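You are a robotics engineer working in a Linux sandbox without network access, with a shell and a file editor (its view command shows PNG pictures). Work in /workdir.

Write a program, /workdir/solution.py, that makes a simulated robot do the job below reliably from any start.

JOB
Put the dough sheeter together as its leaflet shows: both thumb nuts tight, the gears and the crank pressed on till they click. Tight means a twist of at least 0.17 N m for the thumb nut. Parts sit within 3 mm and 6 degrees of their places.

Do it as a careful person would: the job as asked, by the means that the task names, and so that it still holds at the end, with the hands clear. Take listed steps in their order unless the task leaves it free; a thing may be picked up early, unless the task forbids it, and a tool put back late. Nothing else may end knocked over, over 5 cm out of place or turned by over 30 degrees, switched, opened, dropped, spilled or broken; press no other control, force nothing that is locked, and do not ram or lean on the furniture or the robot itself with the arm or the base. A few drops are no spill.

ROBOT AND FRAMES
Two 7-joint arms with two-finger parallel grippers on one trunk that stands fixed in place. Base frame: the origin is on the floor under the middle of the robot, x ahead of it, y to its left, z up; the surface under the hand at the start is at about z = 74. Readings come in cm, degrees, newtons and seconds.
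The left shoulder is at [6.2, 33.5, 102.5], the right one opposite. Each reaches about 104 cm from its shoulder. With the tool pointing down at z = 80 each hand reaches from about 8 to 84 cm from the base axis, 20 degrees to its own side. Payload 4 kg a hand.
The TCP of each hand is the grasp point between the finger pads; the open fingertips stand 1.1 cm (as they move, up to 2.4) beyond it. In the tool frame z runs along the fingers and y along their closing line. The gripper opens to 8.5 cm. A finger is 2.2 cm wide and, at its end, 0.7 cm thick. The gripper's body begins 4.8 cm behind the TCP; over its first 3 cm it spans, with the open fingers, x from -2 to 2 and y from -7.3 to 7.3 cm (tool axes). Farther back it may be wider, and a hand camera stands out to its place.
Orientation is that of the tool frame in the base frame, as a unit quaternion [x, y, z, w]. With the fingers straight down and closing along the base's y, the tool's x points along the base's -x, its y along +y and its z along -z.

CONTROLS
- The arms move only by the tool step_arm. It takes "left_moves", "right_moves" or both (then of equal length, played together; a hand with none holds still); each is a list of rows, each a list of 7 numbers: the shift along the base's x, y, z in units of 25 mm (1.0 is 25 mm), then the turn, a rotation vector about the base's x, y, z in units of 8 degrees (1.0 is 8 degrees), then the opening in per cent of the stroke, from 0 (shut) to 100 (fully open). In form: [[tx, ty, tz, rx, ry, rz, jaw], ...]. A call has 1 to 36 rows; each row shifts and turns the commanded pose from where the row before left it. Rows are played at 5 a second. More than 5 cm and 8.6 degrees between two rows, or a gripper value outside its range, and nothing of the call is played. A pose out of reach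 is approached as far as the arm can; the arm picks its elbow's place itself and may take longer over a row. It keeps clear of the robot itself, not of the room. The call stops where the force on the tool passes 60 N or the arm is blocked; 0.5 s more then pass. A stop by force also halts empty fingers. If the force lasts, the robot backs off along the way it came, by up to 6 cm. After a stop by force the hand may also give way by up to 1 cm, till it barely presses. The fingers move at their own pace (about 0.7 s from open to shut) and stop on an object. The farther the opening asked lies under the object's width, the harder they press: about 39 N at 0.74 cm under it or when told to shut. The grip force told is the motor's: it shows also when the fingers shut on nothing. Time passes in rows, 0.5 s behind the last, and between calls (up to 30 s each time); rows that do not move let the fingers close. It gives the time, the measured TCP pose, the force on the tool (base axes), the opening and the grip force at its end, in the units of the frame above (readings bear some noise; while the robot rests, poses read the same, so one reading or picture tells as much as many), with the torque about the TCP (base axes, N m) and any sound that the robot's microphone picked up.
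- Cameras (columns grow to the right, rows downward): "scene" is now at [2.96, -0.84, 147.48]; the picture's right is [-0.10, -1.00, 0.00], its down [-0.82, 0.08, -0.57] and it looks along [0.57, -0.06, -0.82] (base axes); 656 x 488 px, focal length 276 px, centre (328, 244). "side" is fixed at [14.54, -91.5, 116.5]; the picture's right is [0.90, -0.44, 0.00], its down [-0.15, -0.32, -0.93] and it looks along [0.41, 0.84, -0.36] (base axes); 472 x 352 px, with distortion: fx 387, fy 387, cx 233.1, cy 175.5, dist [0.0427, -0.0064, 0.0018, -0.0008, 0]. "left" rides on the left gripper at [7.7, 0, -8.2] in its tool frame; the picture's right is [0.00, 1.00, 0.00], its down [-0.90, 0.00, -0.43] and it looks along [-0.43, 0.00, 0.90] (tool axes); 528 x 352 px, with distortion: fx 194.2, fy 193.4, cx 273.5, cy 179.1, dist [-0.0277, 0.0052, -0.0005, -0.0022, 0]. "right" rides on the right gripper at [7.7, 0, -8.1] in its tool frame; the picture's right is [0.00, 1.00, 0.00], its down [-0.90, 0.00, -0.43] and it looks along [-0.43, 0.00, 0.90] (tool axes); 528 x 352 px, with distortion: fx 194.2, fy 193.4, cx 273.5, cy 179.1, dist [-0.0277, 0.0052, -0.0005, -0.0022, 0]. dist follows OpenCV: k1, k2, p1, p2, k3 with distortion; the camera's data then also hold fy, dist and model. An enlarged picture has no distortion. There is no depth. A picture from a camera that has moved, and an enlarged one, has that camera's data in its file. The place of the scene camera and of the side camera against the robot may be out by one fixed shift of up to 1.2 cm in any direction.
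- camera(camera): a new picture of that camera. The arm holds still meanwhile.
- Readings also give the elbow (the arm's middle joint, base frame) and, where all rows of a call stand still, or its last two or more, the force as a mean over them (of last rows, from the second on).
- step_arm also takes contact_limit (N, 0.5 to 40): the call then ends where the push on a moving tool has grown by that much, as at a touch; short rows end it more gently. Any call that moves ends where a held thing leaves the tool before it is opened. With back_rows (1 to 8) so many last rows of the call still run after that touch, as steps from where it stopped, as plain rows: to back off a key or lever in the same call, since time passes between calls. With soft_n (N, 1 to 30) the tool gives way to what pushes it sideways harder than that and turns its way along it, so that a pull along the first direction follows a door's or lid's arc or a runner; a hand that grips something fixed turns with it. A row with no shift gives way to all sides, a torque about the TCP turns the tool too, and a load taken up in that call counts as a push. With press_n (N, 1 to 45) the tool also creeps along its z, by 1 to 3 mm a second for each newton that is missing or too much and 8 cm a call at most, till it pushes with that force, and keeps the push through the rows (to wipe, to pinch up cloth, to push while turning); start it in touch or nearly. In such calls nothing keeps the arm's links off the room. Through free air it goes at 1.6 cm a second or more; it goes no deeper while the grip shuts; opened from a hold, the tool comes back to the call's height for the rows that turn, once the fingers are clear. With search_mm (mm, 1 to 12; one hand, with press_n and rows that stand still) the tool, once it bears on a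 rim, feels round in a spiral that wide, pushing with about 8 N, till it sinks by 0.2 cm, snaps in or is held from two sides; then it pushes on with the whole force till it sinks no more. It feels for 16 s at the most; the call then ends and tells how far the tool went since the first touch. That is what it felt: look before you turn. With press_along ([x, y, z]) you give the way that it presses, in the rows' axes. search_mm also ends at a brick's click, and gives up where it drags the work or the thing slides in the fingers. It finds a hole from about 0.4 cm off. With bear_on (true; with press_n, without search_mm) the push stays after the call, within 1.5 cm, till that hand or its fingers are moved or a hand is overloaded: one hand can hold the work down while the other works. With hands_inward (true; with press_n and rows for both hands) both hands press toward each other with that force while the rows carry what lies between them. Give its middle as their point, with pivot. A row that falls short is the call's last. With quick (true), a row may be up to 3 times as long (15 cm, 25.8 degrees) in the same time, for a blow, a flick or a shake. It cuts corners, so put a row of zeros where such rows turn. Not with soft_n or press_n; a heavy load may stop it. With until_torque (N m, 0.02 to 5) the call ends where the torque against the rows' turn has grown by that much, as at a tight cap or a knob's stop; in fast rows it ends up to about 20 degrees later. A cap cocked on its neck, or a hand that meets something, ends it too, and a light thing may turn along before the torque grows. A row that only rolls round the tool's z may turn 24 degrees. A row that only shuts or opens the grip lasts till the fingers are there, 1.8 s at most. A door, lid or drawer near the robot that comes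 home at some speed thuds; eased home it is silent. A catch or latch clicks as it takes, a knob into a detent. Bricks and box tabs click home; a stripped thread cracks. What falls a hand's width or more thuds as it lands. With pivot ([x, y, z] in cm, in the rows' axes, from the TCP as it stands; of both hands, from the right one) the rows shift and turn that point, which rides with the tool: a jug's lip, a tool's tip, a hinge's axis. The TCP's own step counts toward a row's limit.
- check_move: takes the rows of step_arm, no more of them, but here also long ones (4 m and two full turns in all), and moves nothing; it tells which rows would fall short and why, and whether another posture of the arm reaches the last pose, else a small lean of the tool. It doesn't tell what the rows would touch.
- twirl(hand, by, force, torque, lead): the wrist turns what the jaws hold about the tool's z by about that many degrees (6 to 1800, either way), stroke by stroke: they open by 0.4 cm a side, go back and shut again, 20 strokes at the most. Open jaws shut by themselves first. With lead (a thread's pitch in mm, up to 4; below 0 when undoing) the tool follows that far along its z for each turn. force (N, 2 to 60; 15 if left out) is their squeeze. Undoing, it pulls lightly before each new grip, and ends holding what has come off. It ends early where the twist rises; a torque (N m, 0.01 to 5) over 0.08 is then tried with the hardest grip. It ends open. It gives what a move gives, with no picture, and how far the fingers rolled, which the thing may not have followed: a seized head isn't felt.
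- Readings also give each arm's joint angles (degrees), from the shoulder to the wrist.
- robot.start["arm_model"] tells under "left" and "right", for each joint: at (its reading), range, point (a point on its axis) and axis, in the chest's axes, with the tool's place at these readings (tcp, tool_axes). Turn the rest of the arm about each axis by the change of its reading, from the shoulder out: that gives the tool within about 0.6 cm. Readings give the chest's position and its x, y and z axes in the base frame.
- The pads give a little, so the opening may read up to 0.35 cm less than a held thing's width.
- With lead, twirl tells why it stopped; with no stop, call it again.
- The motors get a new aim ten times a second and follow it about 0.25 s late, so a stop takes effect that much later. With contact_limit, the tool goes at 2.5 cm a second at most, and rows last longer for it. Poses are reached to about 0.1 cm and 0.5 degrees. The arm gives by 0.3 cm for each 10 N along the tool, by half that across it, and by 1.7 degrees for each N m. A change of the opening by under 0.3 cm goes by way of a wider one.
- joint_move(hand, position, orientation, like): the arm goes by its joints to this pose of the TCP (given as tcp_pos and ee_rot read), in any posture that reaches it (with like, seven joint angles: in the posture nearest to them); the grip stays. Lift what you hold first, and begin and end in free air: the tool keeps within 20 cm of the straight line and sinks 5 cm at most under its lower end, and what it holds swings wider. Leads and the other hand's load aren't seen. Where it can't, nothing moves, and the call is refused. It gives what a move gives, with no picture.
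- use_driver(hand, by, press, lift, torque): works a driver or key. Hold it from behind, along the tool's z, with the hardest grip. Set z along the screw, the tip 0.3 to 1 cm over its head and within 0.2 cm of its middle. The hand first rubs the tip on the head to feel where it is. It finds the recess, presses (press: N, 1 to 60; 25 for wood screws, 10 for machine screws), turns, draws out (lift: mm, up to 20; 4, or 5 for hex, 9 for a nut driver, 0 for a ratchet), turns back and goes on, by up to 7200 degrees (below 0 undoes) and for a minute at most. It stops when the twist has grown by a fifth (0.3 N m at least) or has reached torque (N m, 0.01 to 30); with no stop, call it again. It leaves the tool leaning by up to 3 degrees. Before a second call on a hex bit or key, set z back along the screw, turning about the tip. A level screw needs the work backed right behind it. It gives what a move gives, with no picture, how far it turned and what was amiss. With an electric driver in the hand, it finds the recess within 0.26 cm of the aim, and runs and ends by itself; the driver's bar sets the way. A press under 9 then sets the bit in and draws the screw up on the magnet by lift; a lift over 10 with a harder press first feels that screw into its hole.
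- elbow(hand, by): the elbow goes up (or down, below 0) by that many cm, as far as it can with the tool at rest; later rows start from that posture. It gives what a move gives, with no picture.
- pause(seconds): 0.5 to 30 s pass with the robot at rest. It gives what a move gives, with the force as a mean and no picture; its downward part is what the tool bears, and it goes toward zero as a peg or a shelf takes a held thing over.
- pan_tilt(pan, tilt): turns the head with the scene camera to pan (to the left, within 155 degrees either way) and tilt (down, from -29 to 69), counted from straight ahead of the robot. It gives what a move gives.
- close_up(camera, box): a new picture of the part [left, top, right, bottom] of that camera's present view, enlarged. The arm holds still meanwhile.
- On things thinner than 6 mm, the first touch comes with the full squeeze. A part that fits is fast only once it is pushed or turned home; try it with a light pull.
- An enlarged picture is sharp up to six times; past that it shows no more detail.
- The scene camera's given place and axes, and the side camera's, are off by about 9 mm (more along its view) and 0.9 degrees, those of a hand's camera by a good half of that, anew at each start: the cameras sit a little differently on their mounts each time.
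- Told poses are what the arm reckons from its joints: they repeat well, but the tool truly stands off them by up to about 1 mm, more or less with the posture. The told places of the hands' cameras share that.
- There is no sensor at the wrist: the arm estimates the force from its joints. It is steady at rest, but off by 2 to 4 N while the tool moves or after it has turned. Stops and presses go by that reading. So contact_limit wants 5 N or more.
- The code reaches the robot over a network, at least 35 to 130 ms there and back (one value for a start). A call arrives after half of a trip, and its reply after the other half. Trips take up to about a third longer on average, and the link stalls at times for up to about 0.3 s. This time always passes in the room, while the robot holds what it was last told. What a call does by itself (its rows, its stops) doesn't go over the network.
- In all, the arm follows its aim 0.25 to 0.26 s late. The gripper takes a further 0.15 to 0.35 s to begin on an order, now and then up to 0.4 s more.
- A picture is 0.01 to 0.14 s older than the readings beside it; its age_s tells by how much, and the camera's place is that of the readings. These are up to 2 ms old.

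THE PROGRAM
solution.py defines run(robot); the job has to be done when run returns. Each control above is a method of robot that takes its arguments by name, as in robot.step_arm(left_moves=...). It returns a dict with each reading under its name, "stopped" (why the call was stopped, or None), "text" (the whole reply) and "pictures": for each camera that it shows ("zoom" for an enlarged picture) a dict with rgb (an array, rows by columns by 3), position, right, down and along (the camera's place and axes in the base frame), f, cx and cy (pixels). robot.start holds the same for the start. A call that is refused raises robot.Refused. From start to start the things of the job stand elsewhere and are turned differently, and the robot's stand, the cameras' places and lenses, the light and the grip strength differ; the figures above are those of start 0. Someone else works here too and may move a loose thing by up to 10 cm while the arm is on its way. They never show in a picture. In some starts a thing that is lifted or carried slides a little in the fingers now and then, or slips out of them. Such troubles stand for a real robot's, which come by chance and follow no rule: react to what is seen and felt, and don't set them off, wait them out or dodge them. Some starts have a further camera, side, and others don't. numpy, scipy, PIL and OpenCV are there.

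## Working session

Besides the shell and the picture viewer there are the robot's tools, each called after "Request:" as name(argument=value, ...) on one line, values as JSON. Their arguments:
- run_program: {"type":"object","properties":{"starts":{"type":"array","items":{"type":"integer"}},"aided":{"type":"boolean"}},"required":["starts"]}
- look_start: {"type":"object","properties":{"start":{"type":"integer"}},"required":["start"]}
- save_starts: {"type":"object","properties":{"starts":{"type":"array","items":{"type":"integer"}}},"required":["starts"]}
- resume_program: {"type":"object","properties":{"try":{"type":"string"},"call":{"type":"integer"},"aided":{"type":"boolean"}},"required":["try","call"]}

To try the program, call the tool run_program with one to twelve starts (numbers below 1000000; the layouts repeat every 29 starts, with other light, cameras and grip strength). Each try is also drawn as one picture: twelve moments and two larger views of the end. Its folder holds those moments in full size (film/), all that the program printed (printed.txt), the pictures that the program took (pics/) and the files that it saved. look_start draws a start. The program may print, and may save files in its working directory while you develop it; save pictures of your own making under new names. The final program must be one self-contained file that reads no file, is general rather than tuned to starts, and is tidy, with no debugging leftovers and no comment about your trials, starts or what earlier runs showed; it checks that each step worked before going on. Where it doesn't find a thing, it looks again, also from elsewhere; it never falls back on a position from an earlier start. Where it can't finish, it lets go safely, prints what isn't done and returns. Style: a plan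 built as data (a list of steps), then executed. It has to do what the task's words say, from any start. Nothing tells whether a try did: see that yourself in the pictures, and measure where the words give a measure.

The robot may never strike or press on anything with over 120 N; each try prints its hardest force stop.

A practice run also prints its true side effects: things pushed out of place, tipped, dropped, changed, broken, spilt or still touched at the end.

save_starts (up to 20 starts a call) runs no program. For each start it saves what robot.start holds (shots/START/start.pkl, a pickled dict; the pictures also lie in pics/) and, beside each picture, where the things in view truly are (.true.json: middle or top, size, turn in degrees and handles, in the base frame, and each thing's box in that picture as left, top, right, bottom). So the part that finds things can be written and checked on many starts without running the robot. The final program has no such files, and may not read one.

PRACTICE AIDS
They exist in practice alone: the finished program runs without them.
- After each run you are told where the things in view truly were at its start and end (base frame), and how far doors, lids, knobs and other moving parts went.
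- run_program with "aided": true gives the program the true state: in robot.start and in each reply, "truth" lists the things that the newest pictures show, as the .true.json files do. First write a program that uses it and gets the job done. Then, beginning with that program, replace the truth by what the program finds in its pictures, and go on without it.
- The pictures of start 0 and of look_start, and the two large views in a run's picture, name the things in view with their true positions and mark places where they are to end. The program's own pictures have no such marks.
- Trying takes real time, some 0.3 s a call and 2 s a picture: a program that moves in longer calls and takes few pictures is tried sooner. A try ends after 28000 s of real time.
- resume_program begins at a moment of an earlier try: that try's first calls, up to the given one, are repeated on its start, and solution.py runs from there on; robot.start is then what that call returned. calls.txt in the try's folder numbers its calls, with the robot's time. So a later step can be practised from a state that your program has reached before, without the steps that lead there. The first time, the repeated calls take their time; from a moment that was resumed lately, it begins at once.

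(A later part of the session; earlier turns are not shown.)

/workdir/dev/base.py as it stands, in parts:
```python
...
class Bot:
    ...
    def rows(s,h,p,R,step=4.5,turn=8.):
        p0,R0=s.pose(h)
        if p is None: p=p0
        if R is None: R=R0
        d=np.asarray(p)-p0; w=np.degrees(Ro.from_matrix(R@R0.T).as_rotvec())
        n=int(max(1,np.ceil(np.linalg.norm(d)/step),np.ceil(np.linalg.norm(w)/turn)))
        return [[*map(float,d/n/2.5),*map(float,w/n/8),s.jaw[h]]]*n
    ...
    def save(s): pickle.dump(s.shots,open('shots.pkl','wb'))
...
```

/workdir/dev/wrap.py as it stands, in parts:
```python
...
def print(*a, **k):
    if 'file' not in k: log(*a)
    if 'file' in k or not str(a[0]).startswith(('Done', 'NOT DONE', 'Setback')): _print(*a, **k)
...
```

View /workdir/view/a.png

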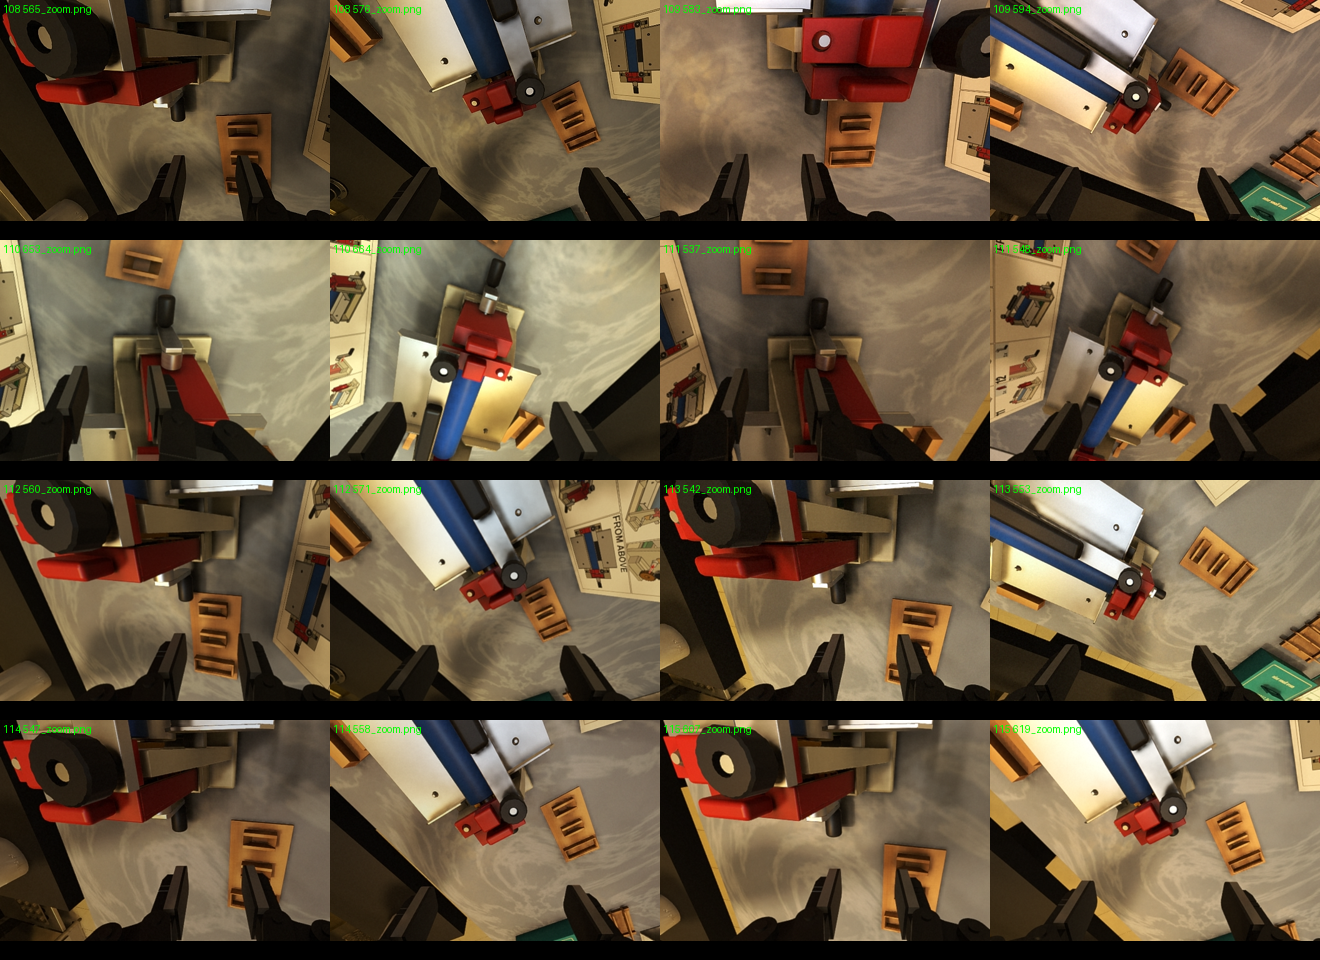

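```bash
cd /workdir && grep -l "at the end" -r runs/044_start113 runs/*.txt 2>/dev/null | head; cat > tools/meas.py <<'EOF'
import sys,numpy as np
# per line: start; frame x y z yaw; then scraper steel blue block cap shelf block cap shelf tie guard nut nut brass black
N='scraper steel blue block cap shelf block cap shelf tie guard nut nut brass black'.split()
SEAT=dict(scraper=[(0,0)],steel=[(2.0,0)],blue=[(0.7,0)],block=[(9.8,0),(-9.8,0)],cap=[(9.8,0),(-9.8,0)],shelf=[(0,6),(0,-6)],tie=[(0,2.7)],guard=[(12.05,0)],nut=[(9.8,2.7),(-9.8,2.7)],brass=[(11.65,0)],black=[(11.65,0)])
ZS=dict(scraper=77.2,steel=81.2,blue=85.5,block=84,cap=88.5,shelf=83.6,tie=90.4,guard=84.2,nut=91,brass=81.2,black=85.5)
for line in sys.stdin:
    if not line.strip(): continue
    s,*rows=line.split(';'); rows=np.array([[float(x) for x in r.split()] for r in rows])
    f=rows[0]; a=np.radians(f[3]); R=np.array([[np.cos(a),-np.sin(a)],[np.sin(a),np.cos(a)]])
    o=f[:2]-R@[1.2,0]; worst=(0,''); wa=(0,'')
    for n,r in zip(N,rows[1:]):
        p=R.T@(r[:2]-o); d=min(np.linalg.norm([*(p-q),r[2]-ZS[n]]) for q in SEAT[n]); worst=max(worst,(d,n))
        if n!='nut': wa=max(wa,(abs((r[3]-f[3]+45)%90-45),n))
    print(s,'worst %.1f mm (%s)'%(10*worst[0],worst[1]),'turn %.0f deg'%wa[0])
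EOF
python3 tools/meas.py <<'EOF'
106;50.9 -6.5 82.9 98;51.1 -7.8 77.2 -82;50.8 -5.7 81.2 -172;50.9 -7.0 85.5 8;52.4 -17.4 84 -82;52.3 -17.4 88.5 -82;45.2 -8.5 83.6 -82;49.7 2.0 84 98;49.8 2.0 88.5 98;57.0 -6.8 83.6 98;48.4 -8.0 90.4 -82;49.4 4.3 84.2 98;49.7 -17.8 91 0;47.1 1.7 91 0;49.5 3.9 81.2 -172;49.4 3.8 85.5 8
107;63.0 4.4 82.9 -82;62.8 5.5 77.2 98;63.1 3.6 81.2 8;63.0 4.9 85.5 -172;64.3 -4.1 84 -82;61.4 15.2 88.5 98;68.7 6.4 83.6 98;61.4 15.3 84 98;64.3 -4.2 88.5 -82;56.9 4.6 83.6 -81;65.5 5.9 90.4 -82;64.6 -6.3 84.2 -82;66.9 -3.7 91 0;64.0 15.6 91 0;64.5 -6.0 81.2 -172;64.5 -5.9 85.5 -172
108;51.4 12.3 82.9 -99;51.6 13.5 77.2 -99;51.2 11.5 81.2 -9;51.4 12.8 85.5 171;50.0 3.8 84 81;53.1 23.2 88.5 81;57.4 12.6 83.6 81;53.1 23.2 84 81;50.0 3.8 88.5 81;45.7 14.4 83.6 -99;54.3 13.1 90.4 -99;49.6 1.6 84.2 -99;52.7 3.4 91 0;55.8 22.7 91 0;49.7 2.0 81.2 171;49.7 2.0 85.5 171
109;51.8 7.9 82.9 -93;51.9 9.1 77.2 87;51.8 7.1 81.2 177;51.8 8.4 85.5 177;51.3 -0.7 84 87;51.3 -0.7 88.5 -93;57.9 8.8 83.6 87;52.5 18.9 84 87;52.5 18.9 88.5 -93;45.9 9.4 83.6 87;54.6 8.9 90.4 87;51.2 -3.0 84.2 -93;55.2 18.7 91 0;54.0 -0.8 91 0;51.2 -2.5 81.2 -3;51.2 -2.5 85.5 177
110;49.6 17.4 82.9 -78;49.4 18.5 77.2 -78;49.7 16.6 81.2 -168;49.4 17.8 85.5 -169;51.3 9.0 84 101;47.4 28.1 88.5 102;55.2 19.7 83.6 -78;47.3 28.2 84 -78;51.3 8.9 88.5 102;43.5 17.3 83.6 -78;52.0 19.1 90.4 -78;51.7 6.7 84.2 -78;53.9 9.5 91 0;50.0 28.7 91 0;51.7 7.1 81.2 -168;51.6 7.1 85.5 -169
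111;55.6 12.2 82.9 -88;55.5 13.4 77.2 -89;55.6 11.4 81.2 -178;55.6 12.7 85.5 -179;55.3 23.3 84 -89;55.4 23.2 88.5 -89;61.6 13.5 83.6 -89;55.8 3.6 84 -88;55.9 3.6 88.5 -89;49.6 13.3 83.6 -88;58.3 13.4 90.4 -88;55.9 1.4 84.2 -89;58.0 23.3 91 0;58.5 3.7 91 0;55.9 1.8 81.2 -178;55.9 1.8 85.5 -179
112;53.4 11.8 82.9 -90;53.4 13.0 77.2 -90;53.4 11.0 81.2 180;53.3 12.3 85.5 179;53.3 3.2 84 89;53.5 22.8 88.5 -90;59.4 12.9 83.6 90;53.5 22.8 84 -90;53.4 3.1 88.5 -91;47.5 13.1 83.6 90;56.1 13.0 90.4 -90;53.4 0.9 84.2 -91;56.2 22.8 91 0;56.0 3.2 91 0;53.3 1.3 81.2 180;53.2 1.4 85.5 179
113;51.0 1.6 82.9 -88;51.0 2.8 77.2 -88;51.0 0.8 81.2 -178;51.0 2.1 85.5 -178;51.3 -7.1 84 92;51.3 -7.1 88.5 92;57.0 3.0 83.6 -88;50.6 12.6 84 92;50.6 12.6 88.5 -88;45.0 2.6 83.6 -88;53.7 2.9 90.4 -88;51.3 -9.3 84.2 -88;53.3 12.7 91 0;54.0 -6.9 91 0;51.3 -8.9 81.2 -178;51.3 -8.8 85.5 -178
114;46.9 -3.9 82.9 -90;46.9 -2.8 77.2 90;46.8 -4.7 81.2 180;46.9 -3.4 85.5 180;46.9 -12.5 84 90;46.9 7.1 88.5 90;52.9 -2.7 83.6 -89;46.9 7.1 84 -90;46.9 -12.5 88.5 90;40.9 -2.7 83.6 90;49.6 -2.6 90.4 -90;47.0 -14.7 84.2 -90;49.5 7.1 91 0;49.6 -12.5 91 0;46.9 -14.4 81.2 180;46.9 -14.3 85.5 180
115;52.5 8.7 82.9 -91;52.5 9.8 77.2 -91;52.4 7.9 81.2 179;52.5 9.1 85.5 180;52.4 0.0 84 90;52.6 19.6 88.5 -90;58.5 9.8 83.6 90;52.6 19.7 84 90;52.4 0.1 88.5 -91;46.5 9.9 83.6 90;55.2 9.9 90.4 90;52.4 -2.2 84.2 -90;55.1 0.0 91 0;55.3 19.6 91 0;52.3 -1.8 81.2 -1;52.4 -1.8 85.5 180
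EOF
python3 - <<'EOF'
import glob,os
from PIL import Image, ImageDraw
ps=sorted(glob.glob('/workdir/runs/044_start113/pics/*.png'),key=lambda p:int(os.path.basename(p).split('_')[0]))[-22:-6]
W,H=330,230
o=Image.new('RGB',(W*4,H*4))
for k,p in enumerate(ps):
    im=Image.open(p).convert('RGB'); im.thumbnail((W,H)); ImageDraw.Draw(im).text((3,3),os.path.basename(p),fill=(0,255,0)); o.paste(im,(k%4*W,k//4*H))
o.save('/workdir/view/b.png')
EOF
```

```text
106 worst 1.3 mm (cap) turn 0 deg
107 worst 1.6 mm (nut) turn 1 deg
108 worst 1.3 mm (shelf) turn 0 deg
109 worst 1.4 mm (nut) turn 0 deg
110 worst 1.9 mm (black) turn 1 deg
111 worst 1.8 mm (cap) turn 1 deg
112 worst 2.1 mm (black) turn 1 deg
113 worst 1.1 mm (cap) turn 0 deg
114 worst 1.1 mm (guard) turn 1 deg
115 worst 1.3 mm (cap) turn 1 deg
```

View /workdir/view/b.png

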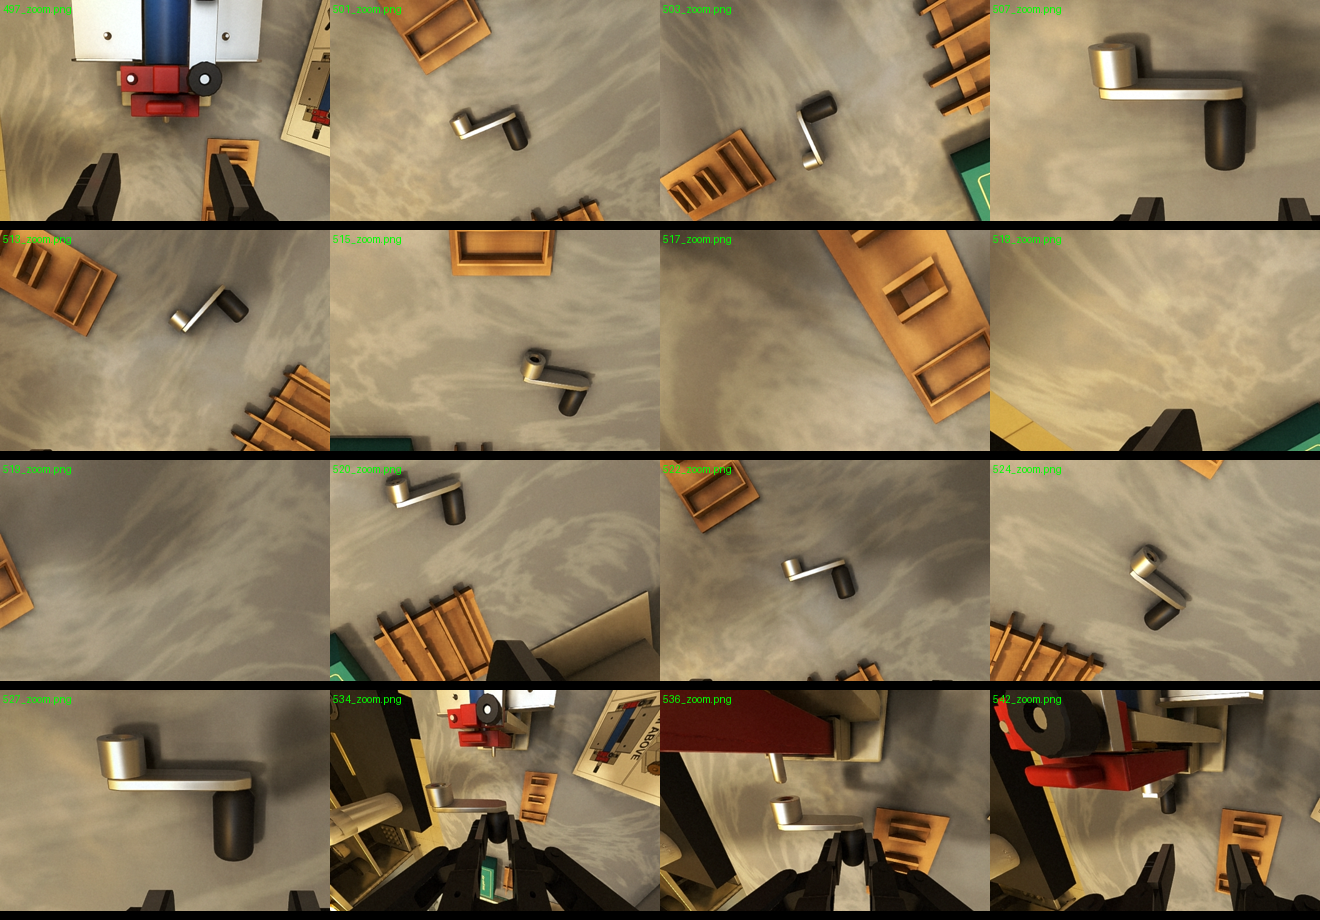

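Request:
run_program(starts=[116,117,118,119,120,121,122])

```text
start 116: the program ran to its end; ended at 1553 s after 624 calls; force stops 0; side effects: none; picture: runs/045_start116/film.png
truly, at the start (base frame, cm): sheeter frame middle [54.0, -8.3, 82.9], turned -2.0 degrees; roller scraper middle [42.0, 37.3, 75.8], turned 27.0 degrees; steel roller middle [52.5, 15.5, 76.5], turned -90.0 degrees; blue roller middle [51.3, 22.5, 76.5], turned -90.0 degrees; bearing block middle [31.3, -13.9, 75.8], turned -113.0 degrees; bearing cap middle [33.7, 0.0, 76.4], turned -170.0 degrees; feed shelf middle [47.8, -30.8, 75.0], turned -10.0 degrees; bearing block middle [37.9, -19.3, 75.8], turned 143.0 degrees; bearing cap middle [29.2, 0.3, 76.2], turned 1.0 degrees; feed shelf middle [37.8, -42.8, 75.0], turned -7.0 degrees; tie bar middle [38.1, 27.7, 75.1], turned -3.0 degrees; gear guard middle [74.3, -42.7, 80.2], turned -133.0 degrees; thumb nut middle [44.3, -21.6, 74.9], turned 162.0 degrees; thumb nut middle [32.6, -28.0, 74.9], turned 17.0 degrees; brass gear middle [61.6, -22.6, 76.5], turned -180.0 degrees; black gear middle [61.6, -27.4, 76.5], turned -180.0 degrees
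truly, at the end (base frame, cm): sheeter frame middle [54.0, -8.3, 82.9], turned -2.0 degrees; roller scraper middle [42.0, 37.3, 75.8], turned 27.0 degrees; steel roller middle [52.5, 15.5, 76.5], turned -90.0 degrees; blue roller middle [51.3, 22.5, 76.5], turned -90.0 degrees; bearing block middle [31.3, -13.9, 75.8], turned -113.0 degrees; bearing cap middle [33.7, 0.0, 76.4], turned -170.0 degrees; feed shelf middle [47.8, -30.8, 75.0], turned -10.0 degrees; bearing block middle [37.9, -19.3, 75.8], turned 143.0 degrees; bearing cap middle [29.2, 0.3, 76.2], turned 1.0 degrees; feed shelf middle [37.8, -42.8, 75.0], turned -7.0 degrees; tie bar middle [38.1, 27.7, 75.1], turned -3.0 degrees; gear guard middle [74.3, -42.7, 80.2], turned -133.0 degrees; thumb nut middle [44.3, -21.6, 74.9], turned 162.0 degrees; thumb nut middle [32.6, -28.0, 74.9], turned 17.0 degrees; brass gear middle [61.6, -22.6, 76.5], turned -180.0 degrees; black gear middle [61.6, -27.4, 76.5], turned -180.0 degrees
Done: find the frame and the parts
Setback (have the frame within reach): the bearing block is not to be seen
Setback (have the frame within reach): the bearing block is not to be seen
Setback (have the frame within reach): the bearing block is not to be seen
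Setback (have the frame within reach): the bearing block is not to be seen
NOT DONE: have the frame within reach
NOT DONE: make room round the frame
NOT DONE: lay the scraper in the base's channel
NOT DONE: lay the steel roller in the lower slots
NOT DONE: slide a bearing block in at the gear end
NOT DONE: slide a bearing block in at the plain end
NOT DONE: lay the blue roller on the blocks
NOT DONE: set a feed shelf on the pins of the studs' side
NOT DONE: set a feed shelf on the pins of the other side
NOT DONE: set a bearing cap on the gear end
NOT DONE: set a bearing cap on the plain end
NOT DONE: lay the tie bar over the studs
NOT DONE: put a thumb nut on the gear end's stud
NOT DONE: screw the gear end's thumb nut tight
NOT DONE: put a thumb nut on the plain end's stud
NOT DONE: screw the plain end's thumb nut tight
NOT DONE: press the brass gear on the steel roller
NOT DONE: press the black gear on the blue roller
NOT DONE: stand the gear guard in its pocket
NOT DONE: press the crank on the steel roller
NOT DONE: see that the shelves and the guard still sit

start 117: the program ran to its end; ended at 1840 s after 692 calls; force stops 0; side effects: none; picture: runs/045_start117/film.png
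truly, at the start (base frame, cm): sheeter frame middle [65.7, 2.3, 82.9], turned -78.0 degrees; roller scraper middle [68.7, 39.2, 75.8], turned -166.0 degrees; steel roller middle [62.5, 20.5, 76.5], turned -90.0 degrees; blue roller middle [61.3, 27.5, 76.5], turned -90.0 degrees; bearing block middle [48.8, -6.3, 75.8], turned -9.0 degrees; bearing cap middle [43.8, 18.2, 76.3], turned 167.0 degrees; feed shelf middle [50.0, -21.7, 75.0], turned -45.0 degrees; bearing block middle [63.6, -18.5, 75.8], turned 139.0 degrees; bearing cap middle [46.8, 8.5, 76.7], turned -90.0 degrees; feed shelf middle [53.4, -36.1, 75.0], turned -5.0 degrees; tie bar middle [67.9, 32.9, 75.1], turned 0.0 degrees; gear guard middle [61.2, -33.9, 76.0], turned 138.0 degrees; thumb nut middle [42.5, -3.7, 74.9], turned -168.0 degrees; thumb nut middle [60.1, -45.7, 74.9], turned 106.0 degrees; brass gear middle [71.6, -17.6, 76.5], turned -180.0 degrees; black gear middle [71.6, -22.4, 76.5], turned -180.0 degrees
truly, at the end (base frame, cm): sheeter frame middle [62.8, 2.0, 82.9], turned -75.0 degrees; roller scraper middle [62.5, 3.2, 77.2], turned 106.0 degrees; steel roller middle [63.1, 1.3, 81.2], turned -165.0 degrees; blue roller middle [62.7, 2.5, 85.5], turned -164.0 degrees; bearing block middle [65.1, -6.2, 84.0], turned -74.0 degrees; bearing cap middle [65.2, -6.3, 88.5], turned 105.0 degrees; feed shelf middle [68.2, 4.8, 83.6], turned -75.0 degrees; bearing block middle [59.9, 12.7, 84.0], turned 105.0 degrees; bearing cap middle [59.9, 12.6, 88.5], turned -75.0 degrees; feed shelf middle [56.8, 1.6, 83.6], turned -74.0 degrees; tie bar middle [65.1, 3.9, 90.4], turned -74.0 degrees; gear guard middle [65.7, -8.4, 84.2], turned -74.0 degrees; thumb nut middle [67.7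, -5.5, 91.0], turned -162.0 degrees; thumb nut middle [62.5, 13.4, 91.0], turned -166.0 degrees; brass gear middle [65.6, -8.0, 81.2], turned 15.0 degrees; black gear middle [65.7, -8.0, 85.5], turned -164.0 degrees
Done: find the frame and the parts
Done: have the frame within reach
Done: make room round the frame
Done: lay the scraper in the base's channel
Done: lay the steel roller in the lower slots
Setback (slide a bearing block in at the gear end): the bearing block slipped out of the fingers
Setback (slide a bearing block in at the gear end): the bearing block slipped out of the fingers
Done: slide a bearing block in at the gear end
Done: slide a bearing block in at the plain end
Done: lay the blue roller on the blocks
Done: set a feed shelf on the pins of the studs' side
Done: set a feed shelf on the pins of the other side
Done: set a bearing cap on the gear end
Done: set a bearing cap on the plain end
Done: lay the tie bar over the studs
Done: put a thumb nut on the gear end's stud
Done: screw the gear end's thumb nut tight
Done: put a thumb nut on the plain end's stud
Done: screw the plain end's thumb nut tight
Done: press the brass gear on the steel roller
Done: press the black gear on the blue roller
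Done: stand the gear guard in its pocket
Done: press the crank on the steel roller
Done: see that the shelves and the guard still sit

start 118: the program ran to its end; ended at 1362 s after 564 calls; force stops 0; side effects: none; picture: runs/045_start118/film.png
truly, at the start (base frame, cm): sheeter frame middle [56.3, 11.4, 82.9], turned -81.0 degrees; roller scraper middle [42.2, 44.6, 75.8], turned 10.0 degrees; steel roller middle [57.6, 30.5, 76.5], turned -90.0 degrees; blue roller middle [56.3, 37.5, 76.5], turned -90.0 degrees; bearing block middle [39.1, 33.3, 75.8], turned -28.0 degrees; bearing cap middle [42.5, 20.7, 76.6], turned -171.0 degrees; feed shelf middle [53.2, -16.5, 75.0], turned 14.0 degrees; bearing block middle [42.7, 5.4, 75.8], turned -4.0 degrees; bearing cap middle [74.9, 14.6, 76.2], turned -7.0 degrees; feed shelf middle [50.5, -32.9, 75.0], turned 2.0 degrees; tie bar middle [66.0, 48.4, 75.1], turned 159.0 degrees; gear guard middle [76.0, -19.9, 80.2], turned 4.0 degrees; thumb nut middle [37.4, 28.0, 74.9], turned -81.0 degrees; thumb nut middle [51.6, -8.0, 74.9], turned 150.0 degrees; brass gear middle [66.6, -7.6, 76.5], turned 180.0 degrees; black gear middle [66.6, -12.4, 76.5], turned 180.0 degrees
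truly, at the end (base frame, cm): sheeter frame middle [56.3, 11.4, 82.9], turned -81.0 degrees; roller scraper middle [56.2, 12.6, 77.2], turned -81.0 degrees; steel roller middle [56.5, 10.6, 81.2], turned -171.0 degrees; blue roller middle [56.3, 11.9, 85.5], turned -171.0 degrees; bearing block middle [57.7, 2.9, 84.0], turned -81.0 degrees; bearing cap middle [54.6, 22.2, 88.5], turned -81.0 degrees; feed shelf middle [62.1, 13.5, 83.6], turned 99.0 degrees; bearing block middle [54.6, 22.3, 84.0], turned -81.0 degrees; bearing cap middle [57.7, 2.9, 88.5], turned 99.0 degrees; feed shelf middle [50.2, 11.7, 83.6], turned 99.0 degrees; tie bar middle [58.8, 12.9, 90.4], turned 99.0 degrees; gear guard middle [58.0, 0.6, 84.2], turned -81.0 degrees; thumb nut middle [57.3, 22.7, 91.0], turned -71.0 degrees; thumb nut middle [60.3, 3.3, 91.0], turned 146.0 degrees; brass gear middle [57.9, 1.1, 81.2], turned -171.0 degrees; black gear middle [57.9, 1.1, 85.5], turned -171.0 degrees
Done: find the frame and the parts
Done: have the frame within reach
Done: make room round the frame
Setback (lay the scraper in the base's channel): the scraper is not between the fingers
Done: lay the scraper in the base's channel
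Done: lay the steel roller in the lower slots
Done: slide a bearing block in at the gear end
Done: slide a bearing block in at the plain end
Done: lay the blue roller on the blocks
Done: set a feed shelf on the pins of the studs' side
Done: set a feed shelf on the pins of the other side
Done: set a bearing cap on the gear end
Setback (set a bearing cap on the plain end): the bearing cap is not between the fingers
Done: set a bearing cap on the plain end
Done: lay the tie bar over the studs
Done: put a thumb nut on the gear end's stud
Done: screw the gear end's thumb nut tight
Done: put a thumb nut on the plain end's stud
Done: screw the plain end's thumb nut tight
Done: press the brass gear on the steel roller
Done: press the black gear on the blue roller
Done: stand the gear guard in its pocket
Done: press the crank on the steel roller
Done: see that the shelves and the guard still sit

start 119: the program ran to its end; ended at 1594 s after 571 calls; force stops 0; side effects: none; picture: runs/045_start119/film.png
truly, at the start (base frame, cm): sheeter frame middle [51.8, 13.3, 82.9], turned -98.0 degrees; roller scraper middle [48.4, 52.2, 75.8], turned 0.0 degrees; steel roller middle [47.5, 30.5, 76.5], turned -90.0 degrees; blue roller middle [46.3, 37.5, 76.5], turned -90.0 degrees; bearing block middle [34.0, 3.4, 75.8], turned -20.0 degrees; bearing cap middle [25.1, 18.1, 76.3], turned 86.0 degrees; feed shelf middle [38.4, -21.1, 75.0], turned 166.0 degrees; bearing block middle [26.2, -21.1, 75.8], turned 59.0 degrees; bearing cap middle [29.5, 33.2, 76.2], turned -60.0 degrees; feed shelf middle [35.0, -33.5, 75.0], turned -9.0 degrees; tie bar middle [38.4, 44.5, 75.1], turned -173.0 degrees; gear guard middle [45.0, -6.4, 80.2], turned 81.0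 degrees; thumb nut middle [28.7, 1.6, 74.9], turned 57.0 degrees; thumb nut middle [53.6, -3.6, 74.9], turned 50.0 degrees; brass gear middle [56.6, -7.6, 76.5], turned -180.0 degrees; black gear middle [56.6, -12.4, 76.5], turned -180.0 degrees
truly, at the end (base frame, cm): sheeter frame middle [51.8, 13.3, 82.9], turned -98.0 degrees; roller scraper middle [52.0, 14.4, 77.2], turned -99.0 degrees; steel roller middle [51.6, 12.5, 81.2], turned 172.0 degrees; blue roller middle [51.9, 13.7, 85.5], turned 172.0 degrees; bearing block middle [53.4, 24.2, 84.0], turned 82.0 degrees; bearing cap middle [53.4, 24.2, 88.5], turned -98.0 degrees; feed shelf middle [57.8, 13.6, 83.6], turned -98.0 degrees; bearing block middle [50.6, 4.7, 84.0], turned 82.0 degrees; bearing cap middle [50.5, 4.8, 88.5], turned -98.0 degrees; feed shelf middle [46.1, 15.3, 83.6], turned 82.0 degrees; tie bar middle [54.6, 14.1, 90.4], turned 82.0 degrees; gear guard middle [50.2, 2.5, 84.2], turned -98.0 degrees; thumb nut middle [53.2, 4.4, 91.0], turned 59.0 degrees; thumb nut middle [56.1, 23.8, 91.0], turned 123.0 degrees; brass gear middle [50.2, 2.9, 81.2], turned 172.0 degrees; black gear middle [50.3, 2.9, 85.5], turned 172.0 degrees
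Done: find the frame and the parts
Done: have the frame within reach
Done: make room round the frame
Done: lay the scraper in the base's channel
Done: lay the steel roller in the lower slots
Done: slide a bearing block in at the gear end
Setback (slide a bearing block in at the plain end): the bearing block slipped out of the fingers
Done: slide a bearing block in at the plain end
Done: lay the blue roller on the blocks
Done: set a feed shelf on the pins of the studs' side
Done: set a feed shelf on the pins of the other side
Done: set a bearing cap on the gear end
Done: set a bearing cap on the plain end
Setback (lay the tie bar over the studs): the tie bar slipped out of the fingers
Done: lay the tie bar over the studs
Done: put a thumb nut on the gear end's stud
Done: screw the gear end's thumb nut tight
Done: put a thumb nut on the plain end's stud
Done: screw the plain end's thumb nut tight
Setback (press the brass gear on the steel roller): the brass gear slipped out of the fingers
Done: press the brass gear on the steel roller
Done: press the black gear on the blue roller
Done: stand the gear guard in its pocket
Done: press the crank on the steel roller
Done: see that the shelves and the guard still sit

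start 120: the program ran to its end; ended at 1218 s after 479 calls; force stops 0; side effects: none; picture: runs/045_start120/film.png
truly, at the start (base frame, cm): sheeter frame middle [57.0, 1.3, 82.9], turned -96.0 degrees; roller scraper middle [42.7, 41.8, 75.8], turned -163.0 degrees; steel roller middle [52.5, 20.5, 76.5], turned -90.0 degrees; blue roller middle [51.3, 27.5, 76.5], turned -90.0 degrees; bearing block middle [33.0, 19.0, 75.8], turned 106.0 degrees; bearing cap middle [30.7, 27.1, 76.2], turned 10.0 degrees; feed shelf middle [42.2, -26.5, 75.0], turned 0.0 degrees; bearing block middle [42.4, -12.4, 75.8], turned -14.0 degrees; bearing cap middle [42.9, -2.9, 76.2], turned 0.0 degrees; feed shelf middle [41.0, -40.4, 75.0], turned -87.0 degrees; tie bar middle [49.7, 34.5, 75.1], turned 6.0 degrees; gear guard middle [73.7, -30.3, 80.2], turned 148.0 degrees; thumb nut middle [32.9, -15.7, 74.9], turned 102.0 degrees; thumb nut middle [42.9, -19.4, 74.9], turned 66.0 degrees; brass gear middle [61.6, -17.6, 76.5], turned -180.0 degrees; black gear middle [61.6, -22.4, 76.5], turned -180.0 degrees
truly, at the end (base frame, cm): sheeter frame middle [57.0, 1.3, 82.9], turned -96.0 degrees; roller scraper middle [57.1, 2.5, 77.2], turned 84.0 degrees; steel roller middle [56.9, 0.5, 81.2], turned -6.0 degrees; blue roller middle [57.0, 1.8, 85.5], turned 173.0 degrees; bearing block middle [58.2, 12.3, 84.0], turned 84.0 degrees; bearing cap middle [56.0, -7.2, 88.5], turned 83.0 degrees; feed shelf middle [63.1, 1.8, 83.6], turned 84.0 degrees; bearing block middle [56.0, -7.3, 84.0], turned 84.0 degrees; bearing cap middle [58.2, 12.3, 88.5], turned -97.0 degrees; feed shelf middle [51.2, 3.2, 83.6], turned -97.0 degrees; tie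 bar middle [59.8, 2.1, 90.4], turned -97.0 degrees; gear guard middle [55.7, -9.5, 84.2], turned -97.0 degrees; thumb nut middle [60.9, 11.9, 91.0], turned 119.0 degrees; thumb nut middle [58.7, -7.6, 91.0], turned 58.0 degrees; brass gear middle [55.8, -9.1, 81.2], turned 174.0 degrees; black gear middle [55.8, -9.1, 85.5], turned 173.0 degrees
Done: find the frame and the parts
Done: have the frame within reach
Done: make room round the frame
Done: lay the scraper in the base's channel
Done: lay the steel roller in the lower slots
Done: slide a bearing block in at the gear end
Done: slide a bearing block in at the plain end
Done: lay the blue roller on the blocks
Done: set a feed shelf on the pins of the studs' side
Done: set a feed shelf on the pins of the other side
Done: set a bearing cap on the gear end
Done: set a bearing cap on the plain end
Done: lay the tie bar over the studs
Done: put a thumb nut on the gear end's stud
Done: screw the gear end's thumb nut tight
Done: put a thumb nut on the plain end's stud
Done: screw the plain end's thumb nut tight
Done: press the brass gear on the steel roller
Done: press the black gear on the blue roller
Done: stand the gear guard in its pocket
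Done: press the crank on the steel roller
Done: see that the shelves and the guard still sit

start 121: the program ran to its end; ended at 1313 s after 551 calls; force stops 0; side effects: none; picture: runs/045_start121/film.png
truly, at the start (base frame, cm): sheeter frame middle [53.4, 13.0, 82.9], turned -88.0 degrees; roller scraper middle [48.5, 54.4, 75.8], turned -111.0 degrees; steel roller middle [57.5, 30.5, 76.5], turned -90.0 degrees; blue roller middle [56.3, 37.5, 76.5], turned -90.0 degrees; bearing block middle [37.1, 33.4, 75.8], turned 103.0 degrees; bearing cap middle [37.5, -6.7, 76.2], turned 89.0 degrees; feed shelf middle [56.5, -10.6, 75.0], turned -111.0 degrees; bearing block middle [41.7, 35.6, 75.8], turned 179.0 degrees; bearing cap middle [37.9, 0.5, 76.2], turned 90.0 degrees; feed shelf middle [48.0, -30.8, 75.0], turned 8.0 degrees; tie bar middle [65.7, 45.2, 75.1], turned 15.0 degrees; gear guard middle [44.8, -13.8, 80.2], turned 58.0 degrees; thumb nut middle [45.5, -6.6, 74.9], turned 119.0 degrees; thumb nut middle [35.3, 5.6, 74.9], turned -97.0 degrees; brass gear middle [66.6, -7.6, 76.5], turned -180.0 degrees; black gear middle [66.6, -12.4, 76.5], turned -180.0 degrees
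truly, at the end (base frame, cm): sheeter frame middle [53.4, 13.0, 82.9], turned -88.0 degrees; roller scraper middle [53.4, 14.3, 77.2], turned 92.0 degrees; steel roller middle [53.5, 12.2, 81.2], turned -178.0 degrees; blue roller middle [53.4, 13.5, 85.5], turned -178.0 degrees; bearing block middle [53.0, 24.1, 84.0], turned 92.0 degrees; bearing cap middle [53.1, 24.0, 88.5], turned 92.0 degrees; feed shelf middle [59.4, 14.4, 83.6], turned -88.0 degrees; bearing block middle [53.8, 4.4, 84.0], turned 92.0 degrees; bearing cap middle [53.8, 4.4, 88.5], turned 92.0 degrees; feed shelf middle [47.5, 14.0, 83.6], turned 92.0 degrees; tie bar middle [56.1, 14.3, 90.4], turned -88.0 degrees; gear guard middle [53.9, 2.1, 84.2], turned -88.0 degrees; thumb nut middle [55.7, 24.1, 91.0], turned 52.0 degrees; thumb nut middle [56.5, 4.5, 91.0], turned -107.0 degrees; brass gear middle [53.9, 2.6, 81.2], turned -178.0 degrees; black gear middle [53.8, 2.6, 85.5], turned -178.0 degrees
Done: find the frame and the parts
Done: have the frame within reach
Done: make room round the frame
Done: lay the scraper in the base's channel
Done: lay the steel roller in the lower slots
Setback (slide a bearing block in at the gear end): the bearing block slipped out of the fingers
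Done: slide a bearing block in at the gear end
Done: slide a bearing block in at the plain end
Done: lay the blue roller on the blocks
Done: set a feed shelf on the pins of the studs' side
Done: set a feed shelf on the pins of the other side
Done: set a bearing cap on the gear end
Done: set a bearing cap on the plain end
Done: lay the tie bar over the studs
Done: put a thumb nut on the gear end's stud
Done: screw the gear end's thumb nut tight
Done: put a thumb nut on the plain end's stud
Done: screw the plain end's thumb nut tight
Done: press the brass gear on the steel roller
Done: press the black gear on the blue roller
Done: stand the gear guard in its pocket
Done: press the crank on the steel roller
Done: see that the shelves and the guard still sit

start 122: the program ran to its end; ended at 1355 s after 539 calls; force stops 0; side effects: none; picture: runs/045_start122/film.png
truly, at the start (base frame, cm): sheeter frame middle [58.1, 18.4, 82.9], turned -94.0 degrees; roller scraper middle [48.0, 56.0, 75.8], turned 0.0 degrees; steel roller middle [57.5, 35.5, 76.5], turned -90.0 degrees; blue roller middle [56.3, 42.5, 76.5], turned -90.0 degrees; bearing block middle [39.0, 33.7, 75.8], turned 95.0 degrees; bearing cap middle [38.6, 43.0, 76.2], turned -103.0 degrees; feed shelf middle [43.4, -7.2, 75.0], turned 176.0 degrees; bearing block middle [44.0, 14.7, 75.8], turned -91.0 degrees; bearing cap middle [35.0, 20.8, 76.2], turned 169.0 degrees; feed shelf middle [49.3, -19.7, 75.0], turned -1.0 degrees; tie bar middle [59.6, 50.7, 75.1], turned -9.0 degrees; gear guard middle [70.1, -25.2, 80.2], turned -94.0 degrees; thumb nut middle [36.1, 1.8, 74.9], turned 149.0 degrees; thumb nut middle [36.3, 9.3, 74.9], turned -135.0 degrees; brass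 gear middle [66.6, -2.6, 76.5], turned -180.0 degrees; black gear middle [66.6, -7.4, 76.5], turned -180.0 degrees
truly, at the end (base frame, cm): sheeter frame middle [58.1, 18.4, 82.9], turned -94.0 degrees; roller scraper middle [58.1, 19.6, 77.2], turned -94.0 degrees; steel roller middle [58.1, 17.7, 81.2], turned 176.0 degrees; blue roller middle [58.1, 18.9, 85.5], turned 176.0 degrees; bearing block middle [58.8, 29.5, 84.0], turned 86.0 degrees; bearing cap middle [57.6, 9.8, 88.5], turned -94.0 degrees; feed shelf middle [64.2, 19.2, 83.6], turned -94.0 degrees; bearing block middle [57.5, 9.9, 84.0], turned -94.0 degrees; bearing cap middle [58.8, 29.4, 88.5], turned -93.0 degrees; feed shelf middle [52.2, 20.0, 83.6], turned 87.0 degrees; tie bar middle [60.9, 19.4, 90.4], turned -94.0 degrees; gear guard middle [57.4, 7.6, 84.2], turned -94.0 degrees; thumb nut middle [61.5, 29.2, 91.0], turned 177.0 degrees; thumb nut middle [60.2, 9.7, 91.0], turned -141.0 degrees; brass gear middle [57.5, 8.0, 81.2], turned -4.0 degrees; black gear middle [57.4, 8.0, 85.5], turned 176.0 degrees
Done: find the frame and the parts
Done: have the frame within reach
Done: make room round the frame
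Done: lay the scraper in the base's channel
Done: lay the steel roller in the lower slots
Done: slide a bearing block in at the gear end
Done: slide a bearing block in at the plain end
Done: lay the blue roller on the blocks
Done: set a feed shelf on the pins of the studs' side
Done: set a feed shelf on the pins of the other side
Done: set a bearing cap on the gear end
Done: set a bearing cap on the plain end
Done: lay the tie bar over the studs
Done: put a thumb nut on the gear end's stud
Done: screw the gear end's thumb nut tight
Done: put a thumb nut on the plain end's stud
Done: screw the plain end's thumb nut tight
Setback (press the brass gear on the steel roller): the brass gear slipped out of the fingers
Done: press the brass gear on the steel roller
Done: press the black gear on the blue roller
Done: stand the gear guard in its pocket
Done: press the crank on the steel roller
Done: see that the shelves and the guard still sit
```

```bash
cd /workdir && cp solution.py /tmp/solution_043.py && rm -rf /tmp/src_043 && cp -r src /tmp/src_043 && cat src/40_find.py
```

```text
# ---------------------------------------------------------------------------
# Searching a picture for a thing
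# ---------------------------------------------------------------------------

DIRECTIONS = 8


def colour_masks(view):
    """Masks by colour name, with the picture's commonest tone taken as grey."""
    rgb = cv2.GaussianBlur(view.rgb, (0, 0), 1).astype(np.float32) + 4
    r, g, b = np.moveaxis(rgb / np.median(rgb[::4, ::4], (0, 1)), 2, 0)
    dark = (r < 0.65) & (g < 0.65) & (b < 0.75)
    return {"red": (r > 1.65 * g) & (r * b > 1.2 * g * g),
            "green": (g > 1.4 * r) & (g > 1.2 * b),
            "teal": (g > 1.4 * r) & (g < 1.2 * b) & (b < 1.35 * g),
            "blue": (b > 1.8 * r) & (b > 1.35 * g),
            "yellow": (r > 1.5 * b) & (g > 1.2 * b) & (r > 0.9 * g),
            "black": dark & (r < 1.5 * b + 0.08) & (g < 1.3 * r) & (b < 1.6 * r),
            "cream": (g > 1.1) | (g > 1.12 * b) & (r > 0.9 * g) & (r < 1.3 * g),
            None: np.ones(r.shape, bool)}


def edge_maps(view):
    """How plainly an edge runs through each pixel, for each direction."""
    dx, dy = (cv2.Sobel(view.smooth, -1, *way, scale=1 / 8) for way in ((1, 0), (0, 1)))
    xx, yy, xy = (cv2.blur(np.einsum("ijk,ijk->ij", a, b), (3, 3))
                  for a, b in ((dx, dx), (dy, dy), (dx, dy)))
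    power = np.hypot(xx - yy, 2 * xy) + 1e-6
    strength = 255 * view.credit * power / (power + 7.0 ** 2)
    angles = np.arange(DIRECTIONS, dtype=np.float32) * 2 * np.pi / DIRECTIONS
    agreement = (((xx - yy) * np.cos(a) + 2 * xy * np.sin(a)) / power for a in angles)
    return [(strength * np.clip(2.5 * a - 1.3, 0, 1)).astype(np.uint8) for a in agreement]


def resting(kind, up):
    """The pose in which a thing lies on the plane z = 0 with its direction up on top."""
    tipped = pose(axes=Rotation.align_vectors([Z], [unit(up)])[0].as_matrix())
    lowest = apply(tipped, kind.shape.vertices)[:, 2].min()
    return shift(*-apply(tipped, kind.shape.middle)[:2], -lowest) @ tipped


def flattened(kind, where):
    """The nearest pose in which the thing can lie still, and whether that is its usual way."""
    ups = np.array([[symmetry[:3, :3] @ unit(up) for symmetry in kind.symmetries] for up in kind.ups])
    way, which = np.unravel_index((ups @ where[2, :3]).argmax(), ups.shape[:2])
    tip = Rotation.align_vectors([Z], [where[:3, :3] @ ups[way, which]])[0].as_rotvec(degrees=True)
    return turn_about(apply(where, kind.shape.middle), tip) @ where, way == 0


@functools.cache
def askew(kind):
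    """A kind like this one that may lie any way up, as it does when it leans on something."""
    ups = []
    for up in unit(np.random.default_rng(0).normal(size=(1500, 3))):
        twins = np.array(kind.symmetries)[:, :3, :3] @ up
        if not ups or (twins @ np.transpose(ups)).max() < 0.95:
            ups.append(up)
    return replace(kind, ups=ups, wobble=10)


def turned_over(kind, where):
    """Other ways of lying on the same spot, a quarter or a half turn away."""
    for axis, angle in itertools.product((X, Y, Z), (90, 180, 270)):
        turned = where @ turn_about(kind.shape.middle, angle * axis)
        if distance(turned, flattened(kind, turned)[0])[1] < 5:
            yield shift(z=max(TABLE, lowest(kind.shape, where)) - lowest(kind.shape, turned)) @ turned


def yaws(kind, up, step):
    """The turns about the vertical that make a difference to a thing lying that way."""
    swing = kind.swing / sum(unit(up) @ s[:3, :3] @ unit(up) > 0.999 for s in kind.symmetries)
    return [turn(Z * a) for a in np.linspace(-swing / 2, swing / 2, math.ceil(swing / step), False)]


def slack(shape):
    """How coarsely a shape is looked for."""
    return max(0.25, 0.14 * shape.radius ** 0.5)


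@functools.cache
def paint_marks(kind):
    """Points spread through the coloured part of a thing."""
    painted = Shape([], bulk=kind.shape.solids[:kind.painted])
    points = np.random.default_rng(0).uniform(*painted.corners[[0, -1]], (20000, 3))
    return points[painted.clearance(points, 0.1) < -0.08][:24]


@functools.cache
def sketch(shape, eye):
    """A few of the edge points that show from about there."""
    which = shape.edges_seen(np.array(eye))
    return which[np.linspace(0, len(which) - 1, 50 + 2 * len(shape.solids)).astype(int)]


def best_first(entries):
    return sorted(entries, key=lambda entry: -entry[0])


class Search:
    """Finds things in one view, given those that are known to be there; a fallen one may well lie on a rack."""

    def __init__(self, view, fallen=False):
        self.view, self.fallen, self.masks, self.edges = view, fallen, colour_masks(view), edge_maps(view)

    def tint_map(self, kind, known):
        """Where the thing's colour shows; it counts less where a known thing accounts for it."""
        weights = np.ones(self.masks[None].shape, np.float32)
        for thing in known:
            if kind.colour in (None, thing.kind.colour):
                weight = 0.9 if self.fallen and thing.seat is None and not thing.loose else 0.6
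                for solid in thing.kind.shape.solids[:thing.kind.painted]:
                    corners = self.view.pixels(apply(thing.pose, solid)).round().astype(np.int32)
                    cv2.fillConvexPoly(weights, cv2.convexHull(corners), weight)
        return weights * self.masks[kind.colour]

    def widened(self, pixels):
        """The edge maps with each edge spread by so many pixels, and how much they are shrunk."""
        shrink = max(1, int(pixels / 1.5))
        disc = cv2.getStructuringElement(cv2.MORPH_ELLIPSE, (2 * round(0.8 * pixels) + 1,) * 2)
        maps = np.array([cv2.GaussianBlur(cv2.dilate(layer, disc)[::shrink, ::shrink], (0, 0),
                                          0.5 * pixels / shrink) for layer in self.edges])
        maps[:, [0, -1]] = 0
        return maps, shrink

    def slide(self, maps, layers, points, offsets, shrink=1):
        """The maps' mean under the points, for each shift of them."""
        projection = (self.view.projection / [[shrink], [shrink], [1]]).astype(np.float32)
        start = (points @ projection[:, :3].T + projection[:, 3]).astype(np.float32)
        moves = (offsets @ projection[:, :3].T).astype(np.float32)
        u, v, depth = (np.add.outer(moves[:, k], start[:, k]) for k in range(3))
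        rows = np.clip(v / depth, 0, maps.shape[1] - 1) + np.float32(layers * maps.shape[1])
        return cv2.remap(maps.reshape(-1, maps.shape[2]), u / depth, rows, cv2.INTER_NEAREST).mean(1)

    def guesses(self, kind, tints, screens, low, high, levels):
        """Slide the thing's outline over the region in each way it can lie; best poses first."""
        view, shape, eye = self.view, kind.shape, self.view.pose[:3, 3]
        away = np.linalg.norm(np.r_[(low + high) / 2, TABLE] - eye)
        maps, shrink = self.widened(slack(shape) * view.focal / away)
        counts = np.ceil((high - low) / min(40 * slack(shape), away / 3)).astype(int)
        cells = grid(*[np.linspace(a, b, 2 * n + 1)[1::2] for a, b, n in zip(low, high, counts)],
                     TABLE + np.array(levels))
        offsets = grid(*[np.arange(-side / 2, side / 2, 1.4 * slack(shape))
                         for side in (high - low) / counts], [0])
        found, marks, coarse = [], paint_marks(kind)[:12], 2.0 ** round(math.log2(away / 7))
        for up, cell in itertools.product(kind.ups, cells):
            rest = resting(kind, up)
            middle = cell + apply(rest, marks)[:, 2].mean() * Z
            if self.slide(tints[None], 0, middle[None], 1.4 * offsets).sum() < 5:
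                continue
            free = offsets[~screened(eye, middle + offsets, screens)]
            for yaw in yaws(kind, up, np.degrees(2.2 * slack(shape) / shape.radius)) if len(free) else ():
                where = pose(cell) @ yaw @ rest
                tint = self.slide(tints[None], 0, apply(where, marks), free)
                places, tint = free[tint > 0.55], tint[tint > 0.55]
                if len(places):
                    which = sketch(shape, tuple(np.round(apply(inverse(where), eye) / coarse) * coarse))
                    points = apply(where, shape.points[which])
                    ends = view.pixels(np.array([points, points + shape.pieces[which] @ where[:3, :3].T]))
                    across = np.arctan2(*((ends[1] - ends[0]) * [1, -1]).T)
                    layers = np.round(across / np.pi * DIRECTIONS) % DIRECTIONS
                    merits = tint * self.slide(maps, layers, points, places, shrink)
                    found.append((merits.max(), pose(places[merits.argmax()]) @ where))
        return [where for _, where in best_first(found)]

    def judge(self, kind, where, tints, screens):
        """Fit a guess to the picture; gives its merit and its fitted pose."""
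        view, shape = self.view, kind.shape
        middle = apply(where, shape.middle)
        belief = Belief(pose(middle), (2, 2, slack(shape) * kind.wobble ** 0.5, kind.wobble, kind.wobble, 15))
        sighting = Sighting(view, shape, [belief, Belief(pose(-middle) @ where)], screens)
        share = fit([sighting], [belief], (1.6 * slack(shape), 0.8 * slack(shape), 0.12))
        if kind.grips:
            share -= 0.1 * sighting.unexplained() / max(sighting.lengths.sum(), 1)
            share *= 1 if flattened(kind, sighting.placed())[1] else 0.95
        marks = apply(sighting.placed(), paint_marks(kind))
        shown = ~screened(view.pose[:3, 3], marks, sighting.screens) & view.contains(view.pixels(marks))
        tint = self.slide(tints[None], 0, marks[shown], np.zeros((1, 3)))[0] if shown.any() else 0
        return share * min(1, tint + 0.15) ** 2 * min(1, shown.mean() + 0.3), sighting.placed()

    def candidates(self, kind, known, low, high, count=1, levels=(0,)):
        """Poses that so many more things of a kind may have in a region, as (merit, pose), best first."""
        tints = self.tint_map(kind, known)
        screens = [(thing.kind.shape, thing.pose, 0.03) for thing in known]
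        judged, tried = [], []
        for where in self.guesses(kind, tints, screens + self.view.screens,
                                  np.array(low), np.array(high), levels):
            middle = apply(where, kind.shape.middle)
            alike = [up @ where[2, :3] > 0.99 for place, up in tried
                     if np.linalg.norm(place - middle) < 1 + kind.shape.radius / 2]
            if sum(alike) < 4:
                tried.append((middle, where[2, :3]))
                judged.append(self.judge(kind, where, tints, screens))
            if len(judged) >= 6 + (3 + 3 * len(kind.ups)) * count:
                break
        for _, where in best_first(judged)[:count + 1] if kind.swing == 360 else ():
            for pivot in (where[:3, 3], apply(where, kind.shape.middle)):
                judged.append(self.judge(kind, turn_about(pivot, 180 * Z) @ where, tints, screens))
        for _, where in best_first(judged)[:count] if len(kind.ups) > 1 else ():
            judged += [self.judge(kind, other, tints, screens) for other in turned_over(kind, where)]
        for (_, where), way in itertools.product(best_first(judged)[:count], (X, -X, Y, -Y)):
            judged.append(self.judge(kind, pose(2.5 * slack(kind.shape) * way) @ where, tints, screens))
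        for thing in known:
            for home in HOMES.get((kind, thing.kind), ()):
                merit, where = self.judge(kind, thing.pose @ home, tints, screens)
                judged.append((merit + 0.2 * (merit > 0.1), where))
        return ((merit, where) for merit, where in best_first(judged) if possible(Thing(kind, where), known))

    def find(self, kind, known, low, high, count=1, levels=(0,)):
        """The likeliest places of so many more things of a kind, as (merit, pose), best first."""
        found = []
        for merit, where in self.candidates(kind, known, low, high, count, levels):
            if not any(overlap(Thing(kind, where), Thing(kind, other)) for _, other in found):
                found.append((merit, where))
            if len(found) == count:
                break
        return found


def footing(shape, where, others):
    """How far a shape is from resting on the table or on other things; below zero it would lie in them."""
    return min([lowest(shape, where) - TABLE] + [gap(shape, where, other, 2.0) for other in others])


def borne(thing, others):
    """Whether a thing can lie there, if need be on something low that has not been seen."""
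    height = lowest(thing.kind.shape, thing.pose) - TABLE
    return height > -1.5 and (height < 3.6 or footing(thing.kind.shape, thing.pose, others) < 0.9)


def possible(thing, others):
    return (not thing.loose or borne(thing, others)) and not any(overlap(thing, other) for other in others)


def distinct(kind, poses):
    """The poses without those that are much like an earlier one."""
    kept = []
    for where in poses:
        if all(abs(where @ np.array(kind.symmetries) - other).max((1, 2)).min() > 0.3 for other in kept):
            kept.append(where)
            yield where


def overlap(one, other):
    """Whether two things are taken to be where both can't be."""
    if one.kind is other.kind and np.linalg.norm(one.middle - other.middle) < one.kind.shape.radius / 2:
        return True
    marks = apply(inverse(other.pose) @ one.pose, paint_marks(one.kind))
    return (other.kind.shape.clearance(marks, 0.1) < 0).mean() > 0.25
```

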